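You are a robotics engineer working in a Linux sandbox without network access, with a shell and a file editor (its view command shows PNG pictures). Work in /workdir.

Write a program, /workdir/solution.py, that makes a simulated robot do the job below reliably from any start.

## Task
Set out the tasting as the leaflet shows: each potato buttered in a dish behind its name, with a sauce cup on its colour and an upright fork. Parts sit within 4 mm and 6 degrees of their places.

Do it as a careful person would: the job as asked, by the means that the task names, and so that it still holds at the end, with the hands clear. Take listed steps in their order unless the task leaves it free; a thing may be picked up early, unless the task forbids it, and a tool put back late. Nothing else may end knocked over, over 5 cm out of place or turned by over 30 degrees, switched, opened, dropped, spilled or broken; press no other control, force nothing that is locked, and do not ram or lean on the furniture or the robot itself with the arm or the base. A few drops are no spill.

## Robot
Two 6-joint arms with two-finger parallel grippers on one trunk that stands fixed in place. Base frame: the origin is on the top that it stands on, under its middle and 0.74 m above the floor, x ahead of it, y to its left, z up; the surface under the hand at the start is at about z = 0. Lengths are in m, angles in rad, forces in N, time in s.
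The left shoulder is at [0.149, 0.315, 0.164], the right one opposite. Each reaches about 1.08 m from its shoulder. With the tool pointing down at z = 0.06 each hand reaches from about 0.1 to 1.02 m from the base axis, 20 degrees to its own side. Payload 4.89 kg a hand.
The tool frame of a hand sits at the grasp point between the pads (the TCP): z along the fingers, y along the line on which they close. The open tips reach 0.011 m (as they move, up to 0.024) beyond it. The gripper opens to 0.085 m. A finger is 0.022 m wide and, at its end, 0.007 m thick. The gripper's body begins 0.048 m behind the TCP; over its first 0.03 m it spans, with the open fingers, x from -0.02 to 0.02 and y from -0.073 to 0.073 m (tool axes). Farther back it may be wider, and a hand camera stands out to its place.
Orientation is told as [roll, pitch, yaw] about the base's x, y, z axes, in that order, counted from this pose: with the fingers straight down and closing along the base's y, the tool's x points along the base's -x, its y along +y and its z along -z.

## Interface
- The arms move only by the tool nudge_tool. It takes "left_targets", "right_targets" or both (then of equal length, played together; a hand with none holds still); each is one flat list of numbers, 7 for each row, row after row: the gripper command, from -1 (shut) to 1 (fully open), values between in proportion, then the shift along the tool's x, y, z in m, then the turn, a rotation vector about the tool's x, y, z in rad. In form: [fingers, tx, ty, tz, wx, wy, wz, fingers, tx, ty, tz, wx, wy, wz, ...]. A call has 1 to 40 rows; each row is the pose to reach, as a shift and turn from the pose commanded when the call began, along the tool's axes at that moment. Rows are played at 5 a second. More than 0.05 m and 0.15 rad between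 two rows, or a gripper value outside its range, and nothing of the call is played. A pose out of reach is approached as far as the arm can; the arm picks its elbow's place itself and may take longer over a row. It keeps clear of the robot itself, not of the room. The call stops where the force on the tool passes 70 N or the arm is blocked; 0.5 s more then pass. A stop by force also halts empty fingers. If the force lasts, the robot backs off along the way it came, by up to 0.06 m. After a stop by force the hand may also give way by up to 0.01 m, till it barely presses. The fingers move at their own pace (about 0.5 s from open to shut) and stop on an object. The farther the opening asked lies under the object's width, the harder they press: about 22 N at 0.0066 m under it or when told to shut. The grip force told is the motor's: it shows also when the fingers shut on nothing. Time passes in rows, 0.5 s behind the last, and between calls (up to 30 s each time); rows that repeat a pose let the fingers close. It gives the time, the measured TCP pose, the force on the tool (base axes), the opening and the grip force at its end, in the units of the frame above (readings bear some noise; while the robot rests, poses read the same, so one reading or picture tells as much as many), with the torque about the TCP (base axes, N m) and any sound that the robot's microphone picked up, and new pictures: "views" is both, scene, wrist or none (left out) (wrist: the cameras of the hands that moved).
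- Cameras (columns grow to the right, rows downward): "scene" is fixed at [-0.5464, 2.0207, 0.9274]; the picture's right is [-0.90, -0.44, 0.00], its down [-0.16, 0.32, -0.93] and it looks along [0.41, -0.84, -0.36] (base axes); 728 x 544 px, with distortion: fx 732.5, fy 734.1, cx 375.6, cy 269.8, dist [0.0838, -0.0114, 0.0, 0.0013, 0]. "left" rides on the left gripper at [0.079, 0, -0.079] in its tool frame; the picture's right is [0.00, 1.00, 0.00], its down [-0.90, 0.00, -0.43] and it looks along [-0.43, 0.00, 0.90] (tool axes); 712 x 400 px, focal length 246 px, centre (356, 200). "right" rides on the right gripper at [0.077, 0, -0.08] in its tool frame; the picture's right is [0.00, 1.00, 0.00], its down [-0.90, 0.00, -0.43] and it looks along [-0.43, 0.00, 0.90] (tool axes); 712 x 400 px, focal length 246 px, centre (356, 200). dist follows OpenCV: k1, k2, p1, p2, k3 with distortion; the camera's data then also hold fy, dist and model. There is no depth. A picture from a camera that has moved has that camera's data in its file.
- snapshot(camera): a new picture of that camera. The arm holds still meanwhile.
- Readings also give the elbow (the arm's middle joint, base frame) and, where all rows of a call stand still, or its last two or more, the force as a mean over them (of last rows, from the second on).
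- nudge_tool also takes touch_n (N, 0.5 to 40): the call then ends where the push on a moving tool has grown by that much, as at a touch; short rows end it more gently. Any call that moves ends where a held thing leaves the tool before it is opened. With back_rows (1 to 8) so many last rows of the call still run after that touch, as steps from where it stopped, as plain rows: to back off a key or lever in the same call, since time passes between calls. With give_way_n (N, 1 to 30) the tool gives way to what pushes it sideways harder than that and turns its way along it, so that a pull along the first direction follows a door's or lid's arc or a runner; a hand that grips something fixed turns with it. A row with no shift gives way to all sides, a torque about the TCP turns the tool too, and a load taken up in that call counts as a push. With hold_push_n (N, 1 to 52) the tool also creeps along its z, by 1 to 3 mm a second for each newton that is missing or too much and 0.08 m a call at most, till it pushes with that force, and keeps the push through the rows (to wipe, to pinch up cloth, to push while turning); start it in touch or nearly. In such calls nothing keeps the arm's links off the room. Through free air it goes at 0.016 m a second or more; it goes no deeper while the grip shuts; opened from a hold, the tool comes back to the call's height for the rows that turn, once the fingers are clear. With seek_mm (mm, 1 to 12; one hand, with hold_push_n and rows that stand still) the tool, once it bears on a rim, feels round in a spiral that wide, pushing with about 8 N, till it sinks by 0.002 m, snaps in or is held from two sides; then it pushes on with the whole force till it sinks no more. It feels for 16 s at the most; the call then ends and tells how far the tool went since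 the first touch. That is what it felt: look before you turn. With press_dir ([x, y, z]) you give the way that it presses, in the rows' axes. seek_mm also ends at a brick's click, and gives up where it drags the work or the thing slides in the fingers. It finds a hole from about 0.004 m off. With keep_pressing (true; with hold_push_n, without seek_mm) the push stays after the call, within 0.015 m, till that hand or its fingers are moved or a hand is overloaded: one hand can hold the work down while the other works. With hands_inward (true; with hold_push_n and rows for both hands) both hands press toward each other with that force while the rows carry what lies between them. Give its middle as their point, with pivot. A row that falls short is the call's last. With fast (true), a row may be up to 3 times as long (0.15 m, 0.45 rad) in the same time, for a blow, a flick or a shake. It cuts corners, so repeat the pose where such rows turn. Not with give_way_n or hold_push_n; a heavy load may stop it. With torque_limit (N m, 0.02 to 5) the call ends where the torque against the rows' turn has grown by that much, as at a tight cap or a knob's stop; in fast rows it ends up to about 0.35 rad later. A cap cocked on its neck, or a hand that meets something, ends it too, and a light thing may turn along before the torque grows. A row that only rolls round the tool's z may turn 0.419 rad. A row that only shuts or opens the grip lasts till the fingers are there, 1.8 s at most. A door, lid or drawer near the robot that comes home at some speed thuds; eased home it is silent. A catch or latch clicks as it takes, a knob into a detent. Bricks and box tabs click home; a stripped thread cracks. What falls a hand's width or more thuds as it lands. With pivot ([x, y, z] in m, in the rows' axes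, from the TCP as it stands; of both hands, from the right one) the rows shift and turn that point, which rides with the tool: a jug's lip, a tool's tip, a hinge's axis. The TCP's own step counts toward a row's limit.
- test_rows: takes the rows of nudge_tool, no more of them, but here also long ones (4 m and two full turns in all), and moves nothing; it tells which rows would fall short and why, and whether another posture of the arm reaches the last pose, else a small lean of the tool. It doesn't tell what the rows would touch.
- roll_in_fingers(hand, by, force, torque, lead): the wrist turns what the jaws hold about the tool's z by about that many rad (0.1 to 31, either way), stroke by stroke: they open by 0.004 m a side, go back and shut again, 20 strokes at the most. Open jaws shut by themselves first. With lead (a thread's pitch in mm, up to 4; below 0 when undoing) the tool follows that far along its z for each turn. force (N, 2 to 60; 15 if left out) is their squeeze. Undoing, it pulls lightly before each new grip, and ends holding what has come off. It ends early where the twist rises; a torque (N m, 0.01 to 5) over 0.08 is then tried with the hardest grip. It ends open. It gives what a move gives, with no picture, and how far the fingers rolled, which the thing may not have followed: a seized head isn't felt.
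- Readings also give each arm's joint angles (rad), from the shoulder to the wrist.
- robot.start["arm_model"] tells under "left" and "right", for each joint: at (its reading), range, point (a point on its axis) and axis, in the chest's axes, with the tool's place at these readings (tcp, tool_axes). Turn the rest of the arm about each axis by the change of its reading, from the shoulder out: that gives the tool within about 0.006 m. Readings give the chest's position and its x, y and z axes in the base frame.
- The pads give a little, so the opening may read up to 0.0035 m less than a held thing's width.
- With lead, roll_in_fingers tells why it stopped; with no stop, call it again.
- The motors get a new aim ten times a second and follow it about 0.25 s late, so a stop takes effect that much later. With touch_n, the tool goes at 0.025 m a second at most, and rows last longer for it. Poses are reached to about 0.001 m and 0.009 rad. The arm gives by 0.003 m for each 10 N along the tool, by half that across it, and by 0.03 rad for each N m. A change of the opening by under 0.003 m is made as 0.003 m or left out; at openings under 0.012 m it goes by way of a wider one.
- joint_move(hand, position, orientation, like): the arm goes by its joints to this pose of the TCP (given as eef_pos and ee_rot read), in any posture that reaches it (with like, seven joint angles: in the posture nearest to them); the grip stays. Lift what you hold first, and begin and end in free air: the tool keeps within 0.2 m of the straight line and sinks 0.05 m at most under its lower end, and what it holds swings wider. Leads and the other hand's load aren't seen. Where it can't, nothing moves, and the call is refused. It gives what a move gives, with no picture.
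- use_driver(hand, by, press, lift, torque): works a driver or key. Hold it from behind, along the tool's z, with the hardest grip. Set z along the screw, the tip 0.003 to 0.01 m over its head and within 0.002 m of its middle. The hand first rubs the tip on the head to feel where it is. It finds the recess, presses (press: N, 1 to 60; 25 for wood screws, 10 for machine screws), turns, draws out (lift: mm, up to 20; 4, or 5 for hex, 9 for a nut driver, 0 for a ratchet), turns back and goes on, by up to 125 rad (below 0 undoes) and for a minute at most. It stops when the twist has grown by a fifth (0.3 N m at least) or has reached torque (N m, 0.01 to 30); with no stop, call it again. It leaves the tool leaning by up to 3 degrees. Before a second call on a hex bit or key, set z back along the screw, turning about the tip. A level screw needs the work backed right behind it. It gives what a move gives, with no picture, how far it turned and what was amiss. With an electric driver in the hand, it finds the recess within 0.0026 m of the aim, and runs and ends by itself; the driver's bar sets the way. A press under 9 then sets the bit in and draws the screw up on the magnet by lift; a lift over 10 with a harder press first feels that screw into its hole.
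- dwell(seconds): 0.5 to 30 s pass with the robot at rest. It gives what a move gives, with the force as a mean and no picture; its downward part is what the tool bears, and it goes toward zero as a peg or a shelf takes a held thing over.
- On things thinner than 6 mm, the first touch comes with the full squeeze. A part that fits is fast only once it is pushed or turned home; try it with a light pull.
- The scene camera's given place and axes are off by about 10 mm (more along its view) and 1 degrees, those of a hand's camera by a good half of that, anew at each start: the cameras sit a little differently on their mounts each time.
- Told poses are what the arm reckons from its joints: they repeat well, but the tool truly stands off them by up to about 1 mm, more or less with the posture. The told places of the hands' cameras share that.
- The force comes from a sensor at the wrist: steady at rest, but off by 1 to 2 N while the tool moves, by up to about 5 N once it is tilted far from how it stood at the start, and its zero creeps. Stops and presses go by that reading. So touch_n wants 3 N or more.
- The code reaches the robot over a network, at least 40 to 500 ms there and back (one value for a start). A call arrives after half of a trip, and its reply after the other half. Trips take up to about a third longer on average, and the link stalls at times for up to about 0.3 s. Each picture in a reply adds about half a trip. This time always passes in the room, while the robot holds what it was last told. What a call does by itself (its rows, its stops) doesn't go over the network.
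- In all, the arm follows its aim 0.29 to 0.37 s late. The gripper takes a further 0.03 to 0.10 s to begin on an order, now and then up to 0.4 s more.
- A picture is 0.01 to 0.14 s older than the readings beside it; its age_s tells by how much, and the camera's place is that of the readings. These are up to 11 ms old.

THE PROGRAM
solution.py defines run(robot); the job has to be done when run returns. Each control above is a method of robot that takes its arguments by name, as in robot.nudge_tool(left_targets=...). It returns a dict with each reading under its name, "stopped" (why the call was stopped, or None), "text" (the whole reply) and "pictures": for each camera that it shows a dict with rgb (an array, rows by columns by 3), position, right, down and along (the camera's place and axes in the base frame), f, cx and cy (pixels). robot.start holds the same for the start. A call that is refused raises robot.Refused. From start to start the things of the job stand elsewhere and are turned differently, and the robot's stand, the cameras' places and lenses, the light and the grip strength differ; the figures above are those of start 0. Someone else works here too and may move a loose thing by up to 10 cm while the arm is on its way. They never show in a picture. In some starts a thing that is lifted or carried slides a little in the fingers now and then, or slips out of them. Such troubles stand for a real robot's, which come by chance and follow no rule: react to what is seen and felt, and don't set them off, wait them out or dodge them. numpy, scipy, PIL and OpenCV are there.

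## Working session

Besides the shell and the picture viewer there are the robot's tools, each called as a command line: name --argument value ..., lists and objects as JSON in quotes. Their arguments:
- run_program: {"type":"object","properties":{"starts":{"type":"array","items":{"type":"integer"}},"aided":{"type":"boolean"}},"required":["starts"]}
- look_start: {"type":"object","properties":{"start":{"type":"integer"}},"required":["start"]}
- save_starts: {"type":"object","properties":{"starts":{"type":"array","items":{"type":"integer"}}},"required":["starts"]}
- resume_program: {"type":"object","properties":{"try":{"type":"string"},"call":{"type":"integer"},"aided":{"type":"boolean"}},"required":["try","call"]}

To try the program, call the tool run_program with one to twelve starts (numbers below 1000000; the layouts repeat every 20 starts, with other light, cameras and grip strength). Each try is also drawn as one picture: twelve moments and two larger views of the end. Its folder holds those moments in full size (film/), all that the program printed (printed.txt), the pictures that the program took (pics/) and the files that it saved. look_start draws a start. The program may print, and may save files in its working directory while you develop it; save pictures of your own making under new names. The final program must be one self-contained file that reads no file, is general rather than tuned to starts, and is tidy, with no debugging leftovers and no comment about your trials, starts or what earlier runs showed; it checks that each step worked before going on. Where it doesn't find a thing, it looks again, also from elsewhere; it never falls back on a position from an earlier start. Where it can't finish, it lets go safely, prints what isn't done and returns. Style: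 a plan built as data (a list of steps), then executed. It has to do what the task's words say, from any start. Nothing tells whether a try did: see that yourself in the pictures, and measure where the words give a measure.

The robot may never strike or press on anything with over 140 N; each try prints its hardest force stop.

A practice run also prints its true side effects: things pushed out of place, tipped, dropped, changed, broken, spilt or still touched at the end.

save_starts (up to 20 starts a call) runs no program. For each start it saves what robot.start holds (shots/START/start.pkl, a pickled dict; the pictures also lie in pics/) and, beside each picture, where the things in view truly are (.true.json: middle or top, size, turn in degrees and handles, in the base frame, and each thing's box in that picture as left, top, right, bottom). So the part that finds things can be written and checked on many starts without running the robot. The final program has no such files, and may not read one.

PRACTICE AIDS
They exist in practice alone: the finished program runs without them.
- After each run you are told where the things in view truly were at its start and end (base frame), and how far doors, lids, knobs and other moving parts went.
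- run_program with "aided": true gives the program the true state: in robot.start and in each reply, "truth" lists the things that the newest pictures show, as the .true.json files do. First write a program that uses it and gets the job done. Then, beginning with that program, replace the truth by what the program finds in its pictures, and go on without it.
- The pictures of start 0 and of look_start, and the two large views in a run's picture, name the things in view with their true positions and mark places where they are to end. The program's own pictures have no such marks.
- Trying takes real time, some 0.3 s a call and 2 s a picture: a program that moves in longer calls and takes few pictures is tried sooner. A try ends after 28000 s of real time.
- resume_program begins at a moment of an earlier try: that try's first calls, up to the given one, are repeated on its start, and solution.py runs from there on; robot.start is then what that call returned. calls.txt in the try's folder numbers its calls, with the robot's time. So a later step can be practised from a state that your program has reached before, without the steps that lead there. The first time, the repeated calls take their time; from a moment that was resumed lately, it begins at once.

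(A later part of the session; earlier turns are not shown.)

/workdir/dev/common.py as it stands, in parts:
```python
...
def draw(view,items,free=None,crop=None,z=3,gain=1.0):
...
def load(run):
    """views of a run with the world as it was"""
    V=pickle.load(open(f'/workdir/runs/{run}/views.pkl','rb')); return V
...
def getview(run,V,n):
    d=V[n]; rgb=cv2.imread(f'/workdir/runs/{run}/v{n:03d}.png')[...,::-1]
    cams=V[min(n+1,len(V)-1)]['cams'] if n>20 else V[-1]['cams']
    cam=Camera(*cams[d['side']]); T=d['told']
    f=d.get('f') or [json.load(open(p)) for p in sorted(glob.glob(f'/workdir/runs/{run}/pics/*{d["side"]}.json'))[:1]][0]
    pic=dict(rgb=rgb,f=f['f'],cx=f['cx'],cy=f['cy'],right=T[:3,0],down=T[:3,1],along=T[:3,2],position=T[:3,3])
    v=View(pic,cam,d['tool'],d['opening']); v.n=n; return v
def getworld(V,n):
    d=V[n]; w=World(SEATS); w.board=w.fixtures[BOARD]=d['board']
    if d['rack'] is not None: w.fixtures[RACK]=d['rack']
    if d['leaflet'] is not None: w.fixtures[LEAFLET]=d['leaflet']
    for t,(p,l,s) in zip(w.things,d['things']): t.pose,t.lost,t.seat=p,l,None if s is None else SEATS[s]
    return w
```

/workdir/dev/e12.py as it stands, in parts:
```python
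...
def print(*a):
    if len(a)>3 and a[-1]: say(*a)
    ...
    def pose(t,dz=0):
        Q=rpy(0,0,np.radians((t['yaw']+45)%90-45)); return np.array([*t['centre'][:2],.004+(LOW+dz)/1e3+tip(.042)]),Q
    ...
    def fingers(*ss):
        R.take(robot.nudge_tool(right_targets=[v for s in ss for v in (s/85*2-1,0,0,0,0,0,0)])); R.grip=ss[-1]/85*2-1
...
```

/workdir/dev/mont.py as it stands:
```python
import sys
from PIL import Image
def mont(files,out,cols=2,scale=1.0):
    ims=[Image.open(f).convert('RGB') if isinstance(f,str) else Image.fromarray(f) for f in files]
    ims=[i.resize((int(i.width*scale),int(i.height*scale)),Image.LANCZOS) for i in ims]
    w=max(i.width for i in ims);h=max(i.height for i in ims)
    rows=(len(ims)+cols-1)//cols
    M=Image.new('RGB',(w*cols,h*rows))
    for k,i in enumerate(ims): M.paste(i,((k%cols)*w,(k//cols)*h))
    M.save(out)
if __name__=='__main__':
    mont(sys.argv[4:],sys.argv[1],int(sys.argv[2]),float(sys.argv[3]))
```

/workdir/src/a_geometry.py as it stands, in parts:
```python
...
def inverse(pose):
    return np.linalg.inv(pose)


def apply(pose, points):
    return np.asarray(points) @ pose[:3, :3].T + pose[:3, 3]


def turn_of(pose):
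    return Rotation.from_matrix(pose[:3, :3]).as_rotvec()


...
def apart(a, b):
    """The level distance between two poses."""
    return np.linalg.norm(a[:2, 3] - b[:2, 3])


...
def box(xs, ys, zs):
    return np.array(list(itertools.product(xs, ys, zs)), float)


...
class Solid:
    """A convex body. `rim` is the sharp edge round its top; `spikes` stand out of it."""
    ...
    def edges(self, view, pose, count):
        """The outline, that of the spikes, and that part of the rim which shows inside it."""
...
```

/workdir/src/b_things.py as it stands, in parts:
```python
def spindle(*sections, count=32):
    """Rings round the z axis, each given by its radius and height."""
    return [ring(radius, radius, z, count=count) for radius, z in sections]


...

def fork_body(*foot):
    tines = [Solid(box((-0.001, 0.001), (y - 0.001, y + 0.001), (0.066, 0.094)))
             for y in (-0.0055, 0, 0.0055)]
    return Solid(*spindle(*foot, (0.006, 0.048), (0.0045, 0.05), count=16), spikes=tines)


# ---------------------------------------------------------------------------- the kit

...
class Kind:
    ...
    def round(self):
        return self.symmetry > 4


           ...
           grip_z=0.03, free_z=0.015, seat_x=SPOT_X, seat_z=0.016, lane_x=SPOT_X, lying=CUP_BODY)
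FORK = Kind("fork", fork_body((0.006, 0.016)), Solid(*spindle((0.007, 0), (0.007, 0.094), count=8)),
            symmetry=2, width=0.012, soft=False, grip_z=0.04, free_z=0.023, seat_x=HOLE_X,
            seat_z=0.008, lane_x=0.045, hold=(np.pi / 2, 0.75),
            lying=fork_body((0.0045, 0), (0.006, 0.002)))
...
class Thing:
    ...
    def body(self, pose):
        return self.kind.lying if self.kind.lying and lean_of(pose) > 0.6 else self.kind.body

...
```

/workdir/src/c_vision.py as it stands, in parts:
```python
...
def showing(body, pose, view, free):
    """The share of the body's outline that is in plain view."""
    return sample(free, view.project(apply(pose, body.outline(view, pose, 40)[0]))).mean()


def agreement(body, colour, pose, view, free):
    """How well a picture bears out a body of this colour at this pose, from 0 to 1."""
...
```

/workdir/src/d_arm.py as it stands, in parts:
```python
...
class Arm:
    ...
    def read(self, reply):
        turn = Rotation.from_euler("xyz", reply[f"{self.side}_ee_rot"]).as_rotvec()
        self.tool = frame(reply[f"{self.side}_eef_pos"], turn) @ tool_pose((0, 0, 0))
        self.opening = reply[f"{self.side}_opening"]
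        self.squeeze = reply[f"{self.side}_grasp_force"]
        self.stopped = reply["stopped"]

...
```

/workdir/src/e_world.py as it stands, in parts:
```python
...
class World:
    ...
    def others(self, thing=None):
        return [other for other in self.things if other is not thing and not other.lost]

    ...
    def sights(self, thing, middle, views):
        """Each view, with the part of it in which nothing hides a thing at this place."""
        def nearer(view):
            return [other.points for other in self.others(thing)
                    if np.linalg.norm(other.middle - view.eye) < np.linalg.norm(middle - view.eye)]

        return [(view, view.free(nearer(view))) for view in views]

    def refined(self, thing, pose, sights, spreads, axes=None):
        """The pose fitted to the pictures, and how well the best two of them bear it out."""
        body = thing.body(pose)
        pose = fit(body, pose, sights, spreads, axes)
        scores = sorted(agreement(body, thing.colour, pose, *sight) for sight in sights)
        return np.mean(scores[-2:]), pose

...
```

run_program --starts '[10,31,32]' --aided true

```text
start 10: the program ran to its end; ended at 224 s after 139 calls; force stops 0; side effects: none; picture: runs/017_start10/film.png
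truly, at the start (base frame, m): tasting board middle [0.334, 0.018, 0.012], turned -90.0 degrees; oval dish middle [0.271, 0.326, 0.013], turned -94.0 degrees; baked russet potato middle [0.415, -0.269, 0.021], turned -4.0 degrees; butter cube middle [0.245, -0.41, 0.013], turned -95.0 degrees; orange sauce cup middle [0.321, 0.492, 0.021], turned -96.0 degrees; tasting fork middle [0.206, -0.234, 0.055], turned -98.0 degrees; oval dish middle [0.28, 0.416, 0.013], turned -99.0 degrees; baked red potato middle [0.304, -0.254, 0.021], turned -11.0 degrees; butter cube middle [0.301, -0.418, 0.013], turned -102.0 degrees; white sauce cup middle [0.464, 0.477, 0.021], turned -96.0 degrees; tasting fork middle [0.2, -0.278, 0.055], turned -98.0 degrees; oval dish middle [0.406, 0.312, 0.013], turned -97.0 degrees; baked gold potato middle [0.404, -0.35, 0.021], turned -6.0 degrees; butter cube middle [0.356, -0.425, 0.013], turned -97.0 degrees; green sauce cup middle [0.249, 0.5, 0.021], turned -96.0 degrees; tasting fork middle [0.194, -0.321, 0.055], turned -98.0 degrees
truly, at the end (base frame, m): tasting board middle [0.334, 0.018, 0.012], turned -90.0 degrees; oval dish middle [0.271, 0.326, 0.013], turned -94.0 degrees; baked russet potato middle [0.414, -0.268, 0.021], turned -3.0 degrees; butter cube middle [0.245, -0.41, 0.013], turned -95.0 degrees; orange sauce cup middle [0.321, 0.492, 0.021], turned -96.0 degrees; tasting fork middle [0.206, -0.234, 0.055], turned -98.0 degrees; oval dish middle [0.28, 0.416, 0.013], turned -99.0 degrees; baked red potato middle [0.304, -0.253, 0.021], turned -10.0 degrees; butter cube middle [0.301, -0.418, 0.013], turned -102.0 degrees; white sauce cup middle [0.464, 0.477, 0.021], turned -96.0 degrees; tasting fork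 middle [0.2, -0.278, 0.055], turned -98.0 degrees; oval dish middle [0.406, 0.312, 0.013], turned -97.0 degrees; baked gold potato middle [0.405, -0.35, 0.021], turned -7.0 degrees; butter cube middle [0.356, -0.425, 0.013], turned -97.0 degrees; green sauce cup middle [0.249, 0.5, 0.021], turned -96.0 degrees; tasting fork middle [0.194, -0.321, 0.055], turned -98.0 degrees

start 31: the program ran to its end; ended at 182 s after 117 calls; force stops 0; side effects: none; picture: runs/017_start31/film.png
truly, at the start (base frame, m): tasting board middle [0.322, 0.018, 0.012], turned -87.0 degrees; oval dish middle [0.256, 0.309, 0.013], turned -89.0 degrees; baked russet potato middle [0.42, -0.256, 0.021], turned 3.0 degrees; butter cube middle [0.268, -0.416, 0.013], turned -88.0 degrees; orange sauce cup middle [0.292, 0.478, 0.021], turned -91.0 degrees; tasting fork middle [0.208, -0.246, 0.055], turned -91.0 degrees; oval dish middle [0.258, 0.399, 0.013], turned -94.0 degrees; baked red potato middle [0.308, -0.254, 0.021], turned -4.0 degrees; butter cube middle [0.324, -0.417, 0.013], turned -95.0 degrees; white sauce cup middle [0.436, 0.475, 0.021], turned -91.0 degrees; tasting fork middle [0.207, -0.29, 0.055], turned -91.0 degrees; oval dish middle [0.392, 0.306, 0.013], turned -92.0 degrees; baked gold potato middle [0.419, -0.338, 0.021], turned 1.0 degrees; butter cube middle [0.38, -0.418, 0.013], turned -90.0 degrees; green sauce cup middle [0.22, 0.48, 0.021], turned -91.0 degrees; tasting fork middle [0.206, -0.334, 0.055], turned -91.0 degrees
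truly, at the end (base frame, m): tasting board middle [0.322, 0.018, 0.012], turned -87.0 degrees; oval dish middle [0.256, 0.309, 0.013], turned -89.0 degrees; baked russet potato middle [0.42, -0.256, 0.021], turned 3.0 degrees; butter cube middle [0.268, -0.416, 0.013], turned -88.0 degrees; orange sauce cup middle [0.292, 0.478, 0.021], turned -91.0 degrees; tasting fork middle [0.208, -0.246, 0.055], turned -91.0 degrees; oval dish middle [0.258, 0.399, 0.013], turned -94.0 degrees; baked red potato middle [0.308, -0.254, 0.021], turned -4.0 degrees; butter cube middle [0.324, -0.417, 0.013], turned -95.0 degrees; white sauce cup middle [0.436, 0.475, 0.021], turned -91.0 degrees; tasting fork middle [0.207, -0.29, 0.055], turned -91.0 degrees; oval dish middle [0.392, 0.306, 0.013], turned -92.0 degrees; baked gold potato middle [0.419, -0.338, 0.021], turned 0.0 degrees; butter cube middle [0.38, -0.418, 0.013], turned -90.0 degrees; green sauce cup middle [0.22, 0.48, 0.021], turned -91.0 degrees; tasting fork middle [0.206, -0.334, 0.055], turned -91.0 degrees

start 32: the program ran to its end; ended at 194 s after 129 calls; force stops 0; side effects: none; picture: runs/017_start32/film.png
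truly, at the start (base frame, m): tasting board middle [0.32, 0.029, 0.012], turned -91.0 degrees; oval dish middle [0.263, 0.282, 0.013], turned -88.0 degrees; baked russet potato middle [0.413, -0.284, 0.021], turned 3.0 degrees; butter cube middle [0.261, -0.444, 0.013], turned -88.0 degrees; orange sauce cup middle [0.295, 0.452, 0.021], turned -90.0 degrees; tasting fork middle [0.201, -0.274, 0.055], turned -91.0 degrees; oval dish middle [0.263, 0.372, 0.013], turned -93.0 degrees; baked red potato middle [0.301, -0.282, 0.021], turned -4.0 degrees; butter cube middle [0.317, -0.445, 0.013], turned -95.0 degrees; white sauce cup middle [0.439, 0.452, 0.021], turned -90.0 degrees; tasting fork middle [0.2, -0.318, 0.055], turned -91.0 degrees; oval dish middle [0.399, 0.282, 0.013], turned -91.0 degrees; baked gold potato middle [0.412, -0.366, 0.021], turned 1.0 degrees; butter cube middle [0.373, -0.446, 0.013], turned -90.0 degrees; green sauce cup middle [0.223, 0.452, 0.021], turned -90.0 degrees; tasting fork middle [0.199, -0.362, 0.055], turned -91.0 degrees
truly, at the end (base frame, m): tasting board middle [0.32, 0.029, 0.012], turned -91.0 degrees; oval dish middle [0.263, 0.282, 0.013], turned -88.0 degrees; baked russet potato middle [0.413, -0.284, 0.021], turned 4.0 degrees; butter cube middle [0.261, -0.444, 0.013], turned -88.0 degrees; orange sauce cup middle [0.295, 0.452, 0.021], turned -90.0 degrees; tasting fork middle [0.201, -0.274, 0.055], turned -91.0 degrees; oval dish middle [0.263, 0.372, 0.013], turned -93.0 degrees; baked red potato middle [0.3, -0.282, 0.021], turned -4.0 degrees; butter cube middle [0.317, -0.445, 0.013], turned -95.0 degrees; white sauce cup middle [0.439, 0.452, 0.021], turned -90.0 degrees; tasting fork middle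 [0.2, -0.318, 0.055], turned -91.0 degrees; oval dish middle [0.399, 0.282, 0.013], turned -91.0 degrees; baked gold potato middle [0.411, -0.366, 0.021], turned 1.0 degrees; butter cube middle [0.373, -0.446, 0.013], turned -90.0 degrees; green sauce cup middle [0.223, 0.452, 0.021], turned -90.0 degrees; tasting fork middle [0.199, -0.362, 0.055], turned -91.0 degrees
```

```bash
cd /workdir; for d in runs/017*; do echo $d; cut -c1-420 $d/out.txt; done
```

```text
runs/017_start10
baked russet potato
   43.9-2.1>42.2/3.8^3.9 45.2-2.1>42.9/1.8 44.9-2.1>42.9/2.8 44.6-2.6>42.2/2.8^3.6 44.6-2.6>42.2/3.2 45.2-2.1>42.9/2.4 44.9-2.6>42.9/2.4^3.3 45.2-2.1>43.2/2.0 43.9-2.1>42.2/3.8 44.9-2.1>42.9/2.5^2.2 44.6-2.1>42.2/2.8 45.2-2.1>42.9/1.9 44.9-2.6>42.9/3.4^2.6 45.2-2.1>42.9/2.1
baked red potato
   44.9-2.6>42.9/2.9^2.7 45.2-2.1>43.2/1.9 44.9-2.1>42.9/2.9 44.6-2.1>42.9/2.7^3.2 43.9-2.1>42.2/3.2 45.2-2.1>42.9/2.2 44.6-2.1>42.9/2.6^2.8 45.2-2.1>43.2/2.2 44.9-2.1>42.9/2.6 44.6-2.1>42.9/3.1^2.6 43.9-2.1>42.2/3.0 45.2-2.1>42.9/2.6 44.9-2.6>42.9/2.8^2.5 44.6-2.1>42.9/3.5
baked gold potato
   44.6-2.6>42.2/3.2^3.1 44.9-2.1>42.9/1.8 44.6-2.6>42.2/2.7 45.2-2.6>42.9/1.8^0.7 44.6-2.1>42.2/3.0 45.2-2.1>42.9/1.3 44.6-2.1>42.2/2.4^2.5 45.2-2.1>42.9/1.7 44.6-2.1>42.2/2.0 45.2-2.1>42.9/1.2^1.4 44.6-2.6>42.2/2.4 44.9-2.1>42.9/1.7 44.6-2.6>42.2/2.5^2.3 44.9-2.1>42.2/1.6
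runs/017_start31
baked russet potato
   43.9-2.1>42.8/2.6^2.8 44.3-2.1>42.8/2.3 44.3-2.1>42.8/2.2 44.3-2.1>42.8/2.2^2.7 44.6-2.1>42.8/2.0 44.6-2.1>42.8/2.2 44.6-2.1>42.8/2.5^1.9 44.3-2.1>42.8/2.4 43.9-2.1>42.8/3.3 44.3-2.1>42.8/2.8^3.2 44.3-2.1>42.8/1.7 44.3-2.1>42.8/2.5 44.6-2.1>42.8/1.8^3.2 44.6-2.1>42.8/2.5
baked red potato
   44.3-2.1>43.2/2.2^2.1 44.6-2.1>43.2/2.2 44.6-2.1>43.2/2.6 44.6-2.1>43.2/2.4^2.2 44.3-2.1>43.2/2.3 44.6-2.1>43.2/2.3 44.6-2.1>43.2/2.2^2.3 44.3-2.1>42.8/2.3 44.6-2.1>43.2/2.1 44.3-2.1>42.8/2.5^1.9 44.3-2.1>42.8/2.6 44.3-2.1>43.2/1.9 44.6-2.1>43.2/2.5^2.0 44.6-2.1>43.2/2.1
baked gold potato
   44.3-2.1>42.8/1.4^2.0 44.3-2.1>42.8/2.0 44.3-2.1>42.8/2.8 44.3-2.1>42.8/2.3^2.3 44.3-2.1>42.8/2.5 45.4-2.1>43.2/1.1 44.6-2.1>42.8/0.9^1.1 44.3-2.1>42.8/1.6 44.6-2.1>42.8/1.4 44.3-2.1>42.8/2.0^2.1 44.3-2.1>42.8/2.2 44.6-2.1>42.8/1.5 44.3-2.1>42.8/2.4^1.9 44.3-2.1>42.8/1.7
runs/017_start32
baked russet potato
   43.9-2.1>42.4/3.6^3.7 45.2-2.1>42.9/2.6 44.7-2.1>42.9/3.3 44.5-2.1>42.4/3.3^3.1 44.7-2.1>42.9/3.3 44.5-2.1>42.4/3.2 44.5-2.6>42.4/3.9^3.7 45.2-2.1>42.9/2.5 44.7-2.1>42.9/2.9 44.5-2.1>42.9/3.3^3.9 44.5-2.6>42.4/3.7 45.2-2.1>42.9/2.0 44.7-2.1>42.9/3.3^3.4 44.5-2.1>42.9/3.9
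baked red potato
   44.5-2.6>42.9/4.0^3.4 45.2-2.1>43.2/3.1 44.7-2.1>42.9/2.8 44.5-2.1>42.9/2.7^3.1 44.5-2.6>42.9/4.2 45.2-2.1>43.2/2.4 44.7-2.1>42.9/2.7^2.4 44.5-2.1>42.9/3.5 44.5-2.6>42.9/3.8 45.2-2.1>43.2/1.9^2.1 44.7-2.1>42.9/3.5 44.5-2.1>42.9/3.1 44.5-2.6>42.9/4.0^3.9 45.2-2.1>43.2/2.2
baked gold potato
   44.7-2.1>42.9/2.8^2.5 45.2-2.1>42.9/2.3 44.7-2.1>42.9/2.5 44.5-2.1>42.4/3.5^3.6 43.9-2.1>42.4/4.2 44.7-2.1>42.9/2.5 44.5-2.1>42.4/2.5^2.8 45.2-2.1>42.9/2.1 44.7-2.1>42.9/2.8 44.5-2.1>42.4/2.9^3.4 43.9-2.1>42.4/3.5 44.7-2.1>42.9/1.7 44.5-2.1>42.9/3.1^2.3 45.2-2.1>42.9/2.0
```

```bash
cd /workdir
grep -n -B9 -A3 "met something" runs/009_start5/out.txt | cut -c1-200
```

```text
170-  track the yellow butter cube ok [0.89, 0.89, 0.89, 0.89] moved [ 0.1 -0.1  0. ]  | err [56.3 -2.8 -0.9] 5.2 tilt 0
171-  cand the russet potato 12.3s 0.93@41,-31 0.52@42,-32 0.42@56,-7 0.40@56,-10 0.40@57,-10 0.38@56,-9 0.38@57,-10 0.37@44,-9 0.36@57,-11
172-  found the russet potato [ 409.4 -314.9    3.7] yaw 1.5 lean 2.9 | err [-0.1 -0.6  0.2] -0.5 tilt 0
173-  grasp right cost 0.28 tilt -0.00 side -0 spin 0 open 0.0594 0.1s
174-   #103 t209.4 r n8 [ 408.4 -316.6  100.7] [0.038, -0.035, 0.018] ask 59.4 op 59.2/0.1 F[0.2, -0.5, 0.0] 
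175-  view 36
176-  track the russet potato ok [0.93, 0.93] moved [-0.1  0.5  0. ]  | err [-0.2 -0.2  0.2] -0.2 tilt 0
177-   #105 t214.1 r n20 [ 407.9 -316.1   45.4] [0.037, -0.035, 0.035] ask 59.4 op 59.2/0.1 F[0.1, -0.4, -0.2] stopped in row 19 (right hand): the force on the tool changed by as much as was asked; th
178-   #106 t215.8 r n5 [ 407.8 -316.2  105.4] [0.038, -0.035, 0.035] ask 59.4 op 59.2/0.1 F[0.4, -0.3, -0.8] 
179:!! setting out the potato at RUSSET: the hand met something on its way down to the russet potato
180-   #107 t217.8 r n7 [ 414.  -385.3  189.5] [0.001, 0.026, 0.0] ask 85.0 op 85.2/0.0 F[0.2, -0.2, -0.5] 
181-  view 37
182-   #109 t219.8 r n6 [ 463.6 -314.7  179.7] [-0.004, 0.326, -0.002] ask 85.0 op 85.2/0.1 F[0.7, 0.1, 0.1] 
```

```bash
cd /workdir/dev; cat > t1.py <<'E'
from common import *
run='009_start5'; V=load(run)
ims=[]
for n in (6,31,36,38):
    v=getview(run,V,n); w=getworld(V,n+1)
    ims.append(draw(v,[(apply(t.pose,t.kind.body.edges(v,t.pose,40)[0]),(0,255,0)) for t in w.others()],None,z=1,gain=1.2))
mont(ims,'/tmp/a.png',2)
for n in (30,37,42):
    print([(t.colour,(t.pose[:2,3]*1000).round(),t.lost) for t in getworld(V,n).things if t.kind is POTATO])
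E
python t1.py; sed -n 155,169p ../runs/009_start5/out.txt | grep track| cut -c1-150;  sed -n 183,200p ../runs/009_start5/out.txt | grep -v "^   #"| cut -c1-150
```

```text
[('russet', array([ 437., -293.]), False), ('red', array([ 325., -287.]), False), ('gold', array([ 433., -375.]), False), ('purple', array([ 320., -369.]), False)]
[('russet', array([ 409., -314.]), True), ('red', array([ 325., -287.]), False), ('gold', array([ 433., -375.]), np.False_), ('purple', array([ 320., -369.]), False)]
[('russet', array([373., 140.]), np.False_), ('red', array([ 325., -287.]), np.False_), ('gold', array([ 433., -375.]), np.False_), ('purple', array([ 320., -369.]), np.False_)]
  track the russet potato LOST [0.01, 0.07] moved [0. 0. 0.]  | err [28.  22.2  0.5] -0.9 tilt 0
  track the white dish ok [0.83, 0.83, 0.83, 0.83] moved [-0.7 -0.6  0. ] SEAT 0.3mm 0.3deg | err [-1.1 -0.5 -0.8] 0.8 tilt 0
  track the gold potato ok [0.94, 0.94, 0.94, 0.94] moved [ 0. -0.  0.]  | err [-0.1  0.4  0.4] 2.0 tilt 0
  track the yellow butter cube ok [0.88, 0.88, 0.88, 0.88] moved [ 0.1 -0.3  0. ]  | err [ 0.   0.2 -0.6] -0.3 tilt 0
  track the yellow butter cube ok [0.91, 0.91, 0.91, 0.91] moved [ 0.  -0.2  0. ]  | err [ 0.2 -0.1 -0.7] 0.4 tilt 0
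  view 38
  view 39
  track the white dish ok [0.8, 0.8, 0.8, 0.8] moved [-0.  -0.1  0. ] SEAT 0.4mm 0.4deg | err [-1.2 -0.6 -0.8] 0.9 tilt 0
  track the red potato ok [0.96, 0.96, 0.96, 0.96] moved [ 0.2 -0.2  0. ]  | err [ 0.2 -0.5  0.6] -0.1 tilt 0
  track the gold potato ok [0.94, 0.94, 0.94, 0.94] moved [ 0.3 -0.3  0. ]  | err [-0.8  0.   0.4] 1.7 tilt 0
  track the purple potato ok [0.89, 0.89, 0.89, 0.89] moved [ 0.1 -0.2  0. ]  
  track the yellow butter cube ok [0.87, 0.87, 0.87, 0.87] moved [0.  0.1 0. ]  | err [ 0.1  0.3 -0.6] -0.3 tilt 0
  track the yellow butter cube ok [0.88, 0.88, 0.88, 0.88] moved [ 0.2 -0.2  0. ]  | err [ 0.3 -0.4 -0.9] 0.2 tilt 0
  track the yellow butter cube ok [0.89, 0.89, 0.89, 0.89] moved [ 0. -0.  0.]  | err [ 0.2 -0.1 -0.7] 0.5 tilt 0
  track the yellow butter cube ok [0.89, 0.89, 0.89, 0.89] moved [0.1 0.1 0. ]  | err [56.4 -2.7 -0.9] 5.0 tilt 0
  cand the russet potato 12.1s 0.94@41,-32 0.48@58,-14 0.46@58,-14 0.40@28,-21 0.39@30,-21 0.37@30,-21
  found the russet potato [ 409.4 -315.7    3.7] yaw 1.4 lean 1.6 | err [-0.  -0.7  0.2] -0.6 tilt 0
  grasp right cost 0.01 tilt 0.15 side -0 spin 0 open 0.0594 0.0s
  view 40
  track the russet potato ok [0.94, 0.94] moved [-0.1  0.4  0. ]  | err [-0.2 -0.3  0.2] -0.5 tilt 0
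```

View /tmp/a.png

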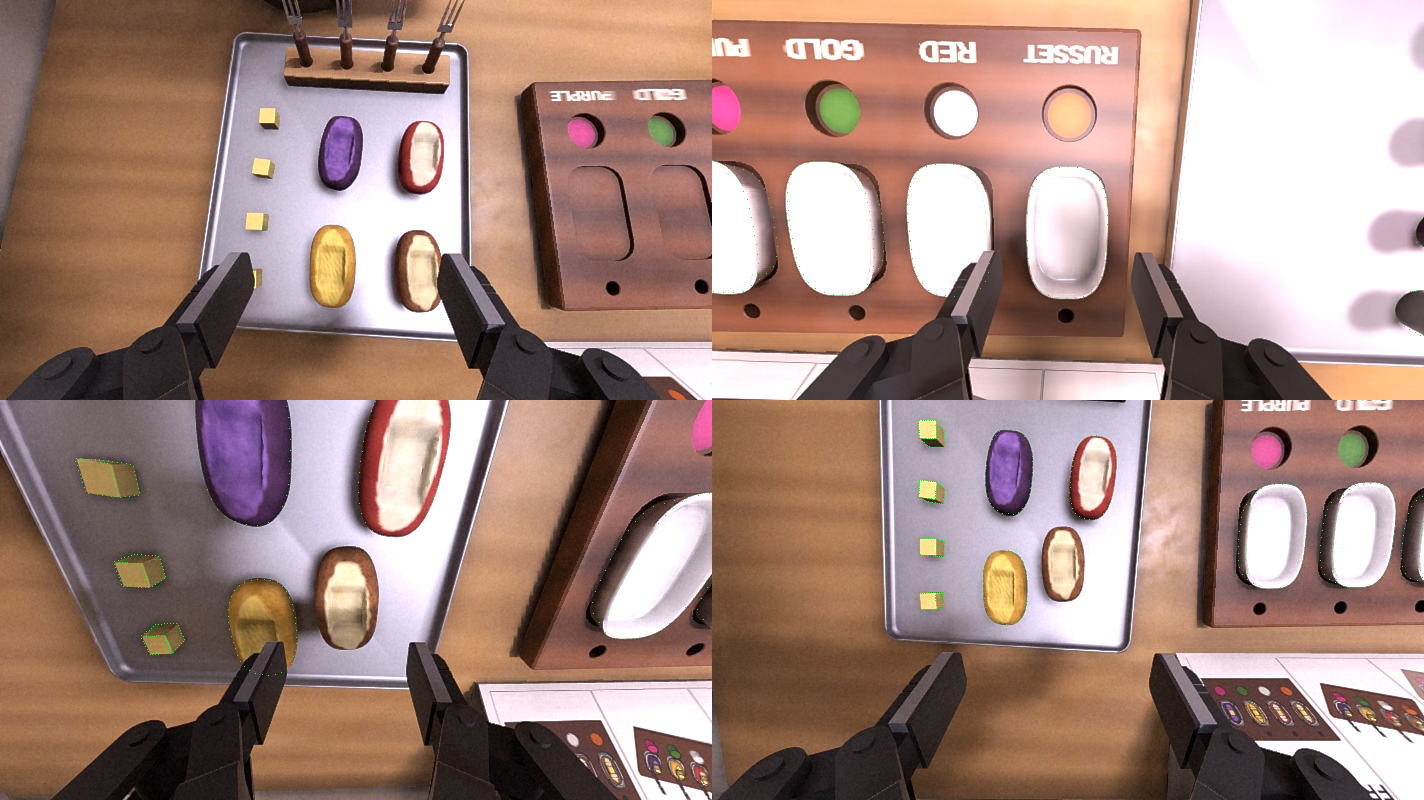

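```bash
cd /workdir/dev; cat > t1.py <<'E'
from common import *
ims=[]
for run,ns in (('009_start5',(91,89)),('009_start10',(-1,-2,-5))):
    V=load(run)
    for n in ns:
        n%=len(V); v=getview(run,V,n); w=getworld(V,n if n>100 else 88)
        fk=[t for t in w.things if t.kind is FORK]
        t=sorted(fk,key=lambda t:apart(t.pose,v.tool))[1]
        r=70 if n==89 else 40
        ims.append(cv2.resize(draw(v,[],None,(t.middle+[0,0,.01],r),z=4,gain=1.5),(320,320)))
        ims.append(cv2.resize(draw(v,[(apply(t.pose,t.kind.body.edges(v,t.pose,80)[0]),(0,255,0))],None,(t.middle+[0,0,.01],r),z=4,gain=1.5),(320,320)))
mont(ims[::2]+ims[1::2],'/tmp/a.png',5)
E
python t1.py
```

```text
(no output)
```

View /tmp/a.png

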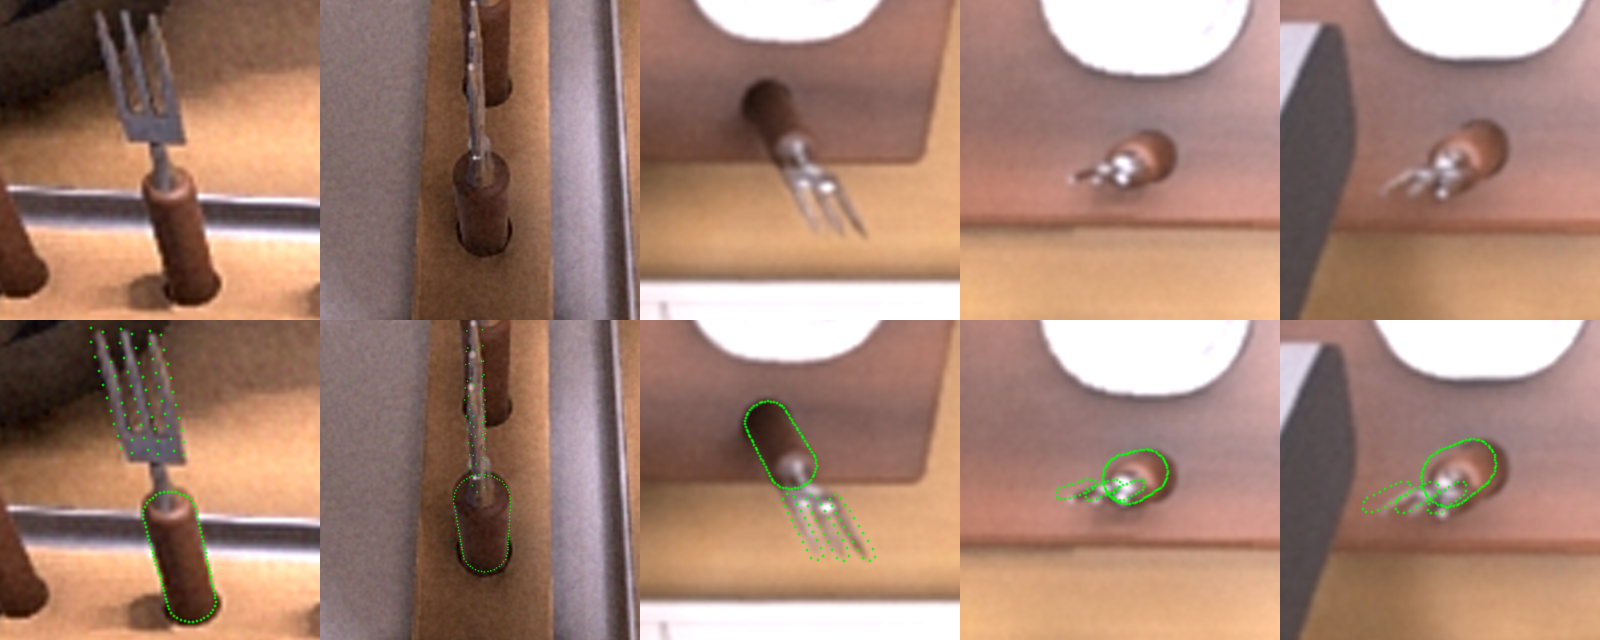

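```bash
cd /workdir/dev; cat > t2.py <<'E'
from common import *
from scipy.optimize import minimize
def body(p):
    r,h,ch,s,tw,z0,z1,zp,lo=np.array(p)/1e3
    tines=[Solid(box((-tw,tw),(y-tw,y+tw),(z0,z1-.006)),box([0],[y],[z1])) for y in(-s,0,s)]
    return Solid(*spindle((r,lo),(r,h-ch),(r-ch,h),count=16),spikes=tines)
run='009_start5'; V=load(run); w=getworld(V,88)
vs=[getview(run,V,n) for n in (6,88,89,90,91,92,93,95,98)]
fk=[t for t in w.things if t.kind is FORK]
S={t:[s for s in w.sights(t,t.middle,vs) if showing(FORK.body,t.pose,*s)>.95] for t in fk}
def score(p,refit=False):
    b=body(p); o=[]
    for t in fk:
        if refit: t.pose=fit(b,t.pose,S[t],[.002,.002,0,0,0,0])
        o+=[agreement(b,'brown',t.pose,*s) for s in S[t]]
    return np.array(o)
p=np.array([6,46,1.5,5,.9,68,93,60,16.])
for it in range(3):
    print(p,score(p,True).mean())
    for i,d in enumerate([.15,.7,.5,.2,.15,1.5,1,0,1]):
        if d: p[i]=max((p[i]+k*d for k in(-2,-1,0,1,2)),key=lambda x:score(np.r_[p[:i],x,p[i+1:]]).mean() if x>0 else 0)
print(p,score(p,True))
b=body(p); b.spikes=()
print('handle',np.array([agreement(b,'brown',t.pose,*s) for t in fk for s in S[t]]))
print([s[0].n for t in fk for s in S[t]])
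E
python t2.py
```

```text
[ 6.  46.   1.5  5.   0.9 68.  93.  60.  16. ] 0.5769483401676624
[ 6.15 47.4   0.5   5.    0.9  71.   94.   60.   15.  ] 0.6131846106064153
[ 6.3 48.8  0.5  5.   0.9 72.5 94.  60.  15. ] 0.6336330228653007
[ 6.15 50.2   0.5   5.    0.9  72.5  95.   60.   14.  ] [0.78 0.57 0.48 0.77 0.72 0.61 0.61 0.78 0.4  0.74 0.7  0.58 0.64 0.73 0.7  0.72 0.71 0.63 0.5  0.72 0.67 0.54 0.61 0.74 0.75 0.63 0.48 0.69 0.58]
handle [0.72 0.66 0.47 0.85 0.68 0.7  0.63 0.71 0.39 0.68 0.78 0.65 0.8  0.68 0.66 0.73 0.62 0.76 0.52 0.6  0.68 0.54 0.63 0.78 0.69 0.77 0.64 0.72 0.58]
[6, 88, 89, 90, 91, 92, 93, 95, 98, 6, 90, 91, 92, 95, 6, 90, 91, 92, 93, 95, 6, 88, 89, 90, 91, 92, 93, 95, 98]
```

```bash
cd /workdir; python - <<'E'
s=open('src/a_geometry.py').read()
a=s.index("def fork_body"); 
s=s[:a]+'''def fork_body(*foot):
    tine = np.vstack([box((-0.0009, 0.0009), (-0.0009, 0.0009), (0.071, 0.089)), (0, 0, 0.095)])
    return Solid(*spindle(*foot, (0.0061, 0.049), (0.0055, 0.05), count=16),
                 spikes=[Solid(tine + (0, y, 0)) for y in (-0.005, 0, 0.005)])


'''
open('src/a_geometry.py','w').write(s)
E
sed -i 's/fork_body((0.006, 0.016))/fork_body((0.0062, 0.015))/' src/b_things.py
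cd dev; cat > t2.py <<'E'
from common import *
for run in('009_start5','009_start10'):
    V=load(run); w=getworld(V,len(V)-7)
    for ns in((-6,-5,-4),(-3,-2,-1)):
        vs=[getview(run,V,n%len(V)) for n in ns]
        for s in SEATS[-4:]:
            t=[t for t in w.things if t.seat==s][0]; t.pose=s.pose(w.board); S=w.sights(t,t.middle,vs)
            sc,p=w.refined(t,t.pose,S,[.003,.003,0,0,0,0]); p2=fit(FORK.body,p,S,[.001,.001,.002,.03,.03,.1])
            print(run,ns[0],s.column,round(sc,2),np.array([agreement(FORK.body,'brown',p,*x) for x in S]),(p-t.pose)[:2,3]*1e3,(p2-t.pose)[:3,3]*1e3,np.degrees(turn_of(inverse(t.pose)@p2)))
E
python t2.py
```

```text
009_start5 -6 3 0.2 [0.18 0.   0.21] [-0.22 -0.34] [-0.69 -0.45  0.33] [-0.83  1.31 -0.35]
009_start5 -6 2 0.23 [0.19 0.27 0.  ] [-0.88  0.16] [-0.65  0.04 -0.35] [-0.56 -0.39  1.49]
009_start5 -6 1 0.23 [0.   0.25 0.2 ] [-0.76 -0.34] [-0.29 -0.36 -0.48] [ 0.06 -0.64  0.51]
009_start5 -6 0 0.23 [0.24 0.05 0.22] [-0.46  0.24] [-0.62  0.41  0.26] [0.76 0.22 0.72]
009_start5 -3 3 0.2 [0.19 0.22 0.16] [-0.45 -0.41] [-1.02 -0.31  0.6 ] [-0.45  1.67 -1.02]
009_start5 -3 2 0.26 [0.22 0.29 0.19] [-0.81 -0.01] [-0.56 -0.13 -0.34] [-0.42 -1.06 -0.32]
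009_start5 -3 1 0.21 [0.18 0.21 0.22] [-0.83 -0.06] [-1.23  0.18  0.15] [ 0.97  0.97 -1.11]
009_start5 -3 0 0.22 [0.22 0.2  0.22] [-0.76 -0.19] [-0.62 -0.21  0.17] [ 0.21 -0.45 -0.57]
009_start10 -6 3 0.58 [0.43 0.56 0.6 ] [1.65 0.83] [ 2.42  0.83 -1.34] [-0.15 -0.84  7.79]
009_start10 -6 2 0.52 [0.52 0.52 0.  ] [0.73 1.37] [ 0.95  2.03 -2.14] [ 0.35  0.29 -4.91]
009_start10 -6 1 0.55 [0.   0.52 0.58] [0.37 1.15] [0.95 0.46 2.8 ] [-0.7  -1.25  2.21]
009_start10 -6 0 0.59 [0.62 0.14 0.57] [0.65 1.8 ] [ 0.84  2.16 -0.12] [ 0.72 -0.5  -4.81]
009_start10 -3 3 0.57 [0.47 0.62 0.52] [1.39 0.87] [ 1.78  0.46 -1.46] [ 0.11 -0.12  7.3 ]
009_start10 -3 2 0.51 [0.51 0.52 0.51] [0.84 0.95] [ 0.62  1.06 -0.52] [-0.12  0.68 -3.19]
009_start10 -3 1 0.57 [0.59 0.54 0.55] [0.19 0.83] [0.63 0.72 0.08] [-0.01 -0.72 -4.2 ]
009_start10 -3 0 0.62 [0.54 0.62 0.62] [0.56 0.88] [0.23 0.84 0.47] [ 0.05  0.09 -3.7 ]Traceback (most recent call last):
  File "<stdin>", line 2, in <module>
ValueError: substring not found
```

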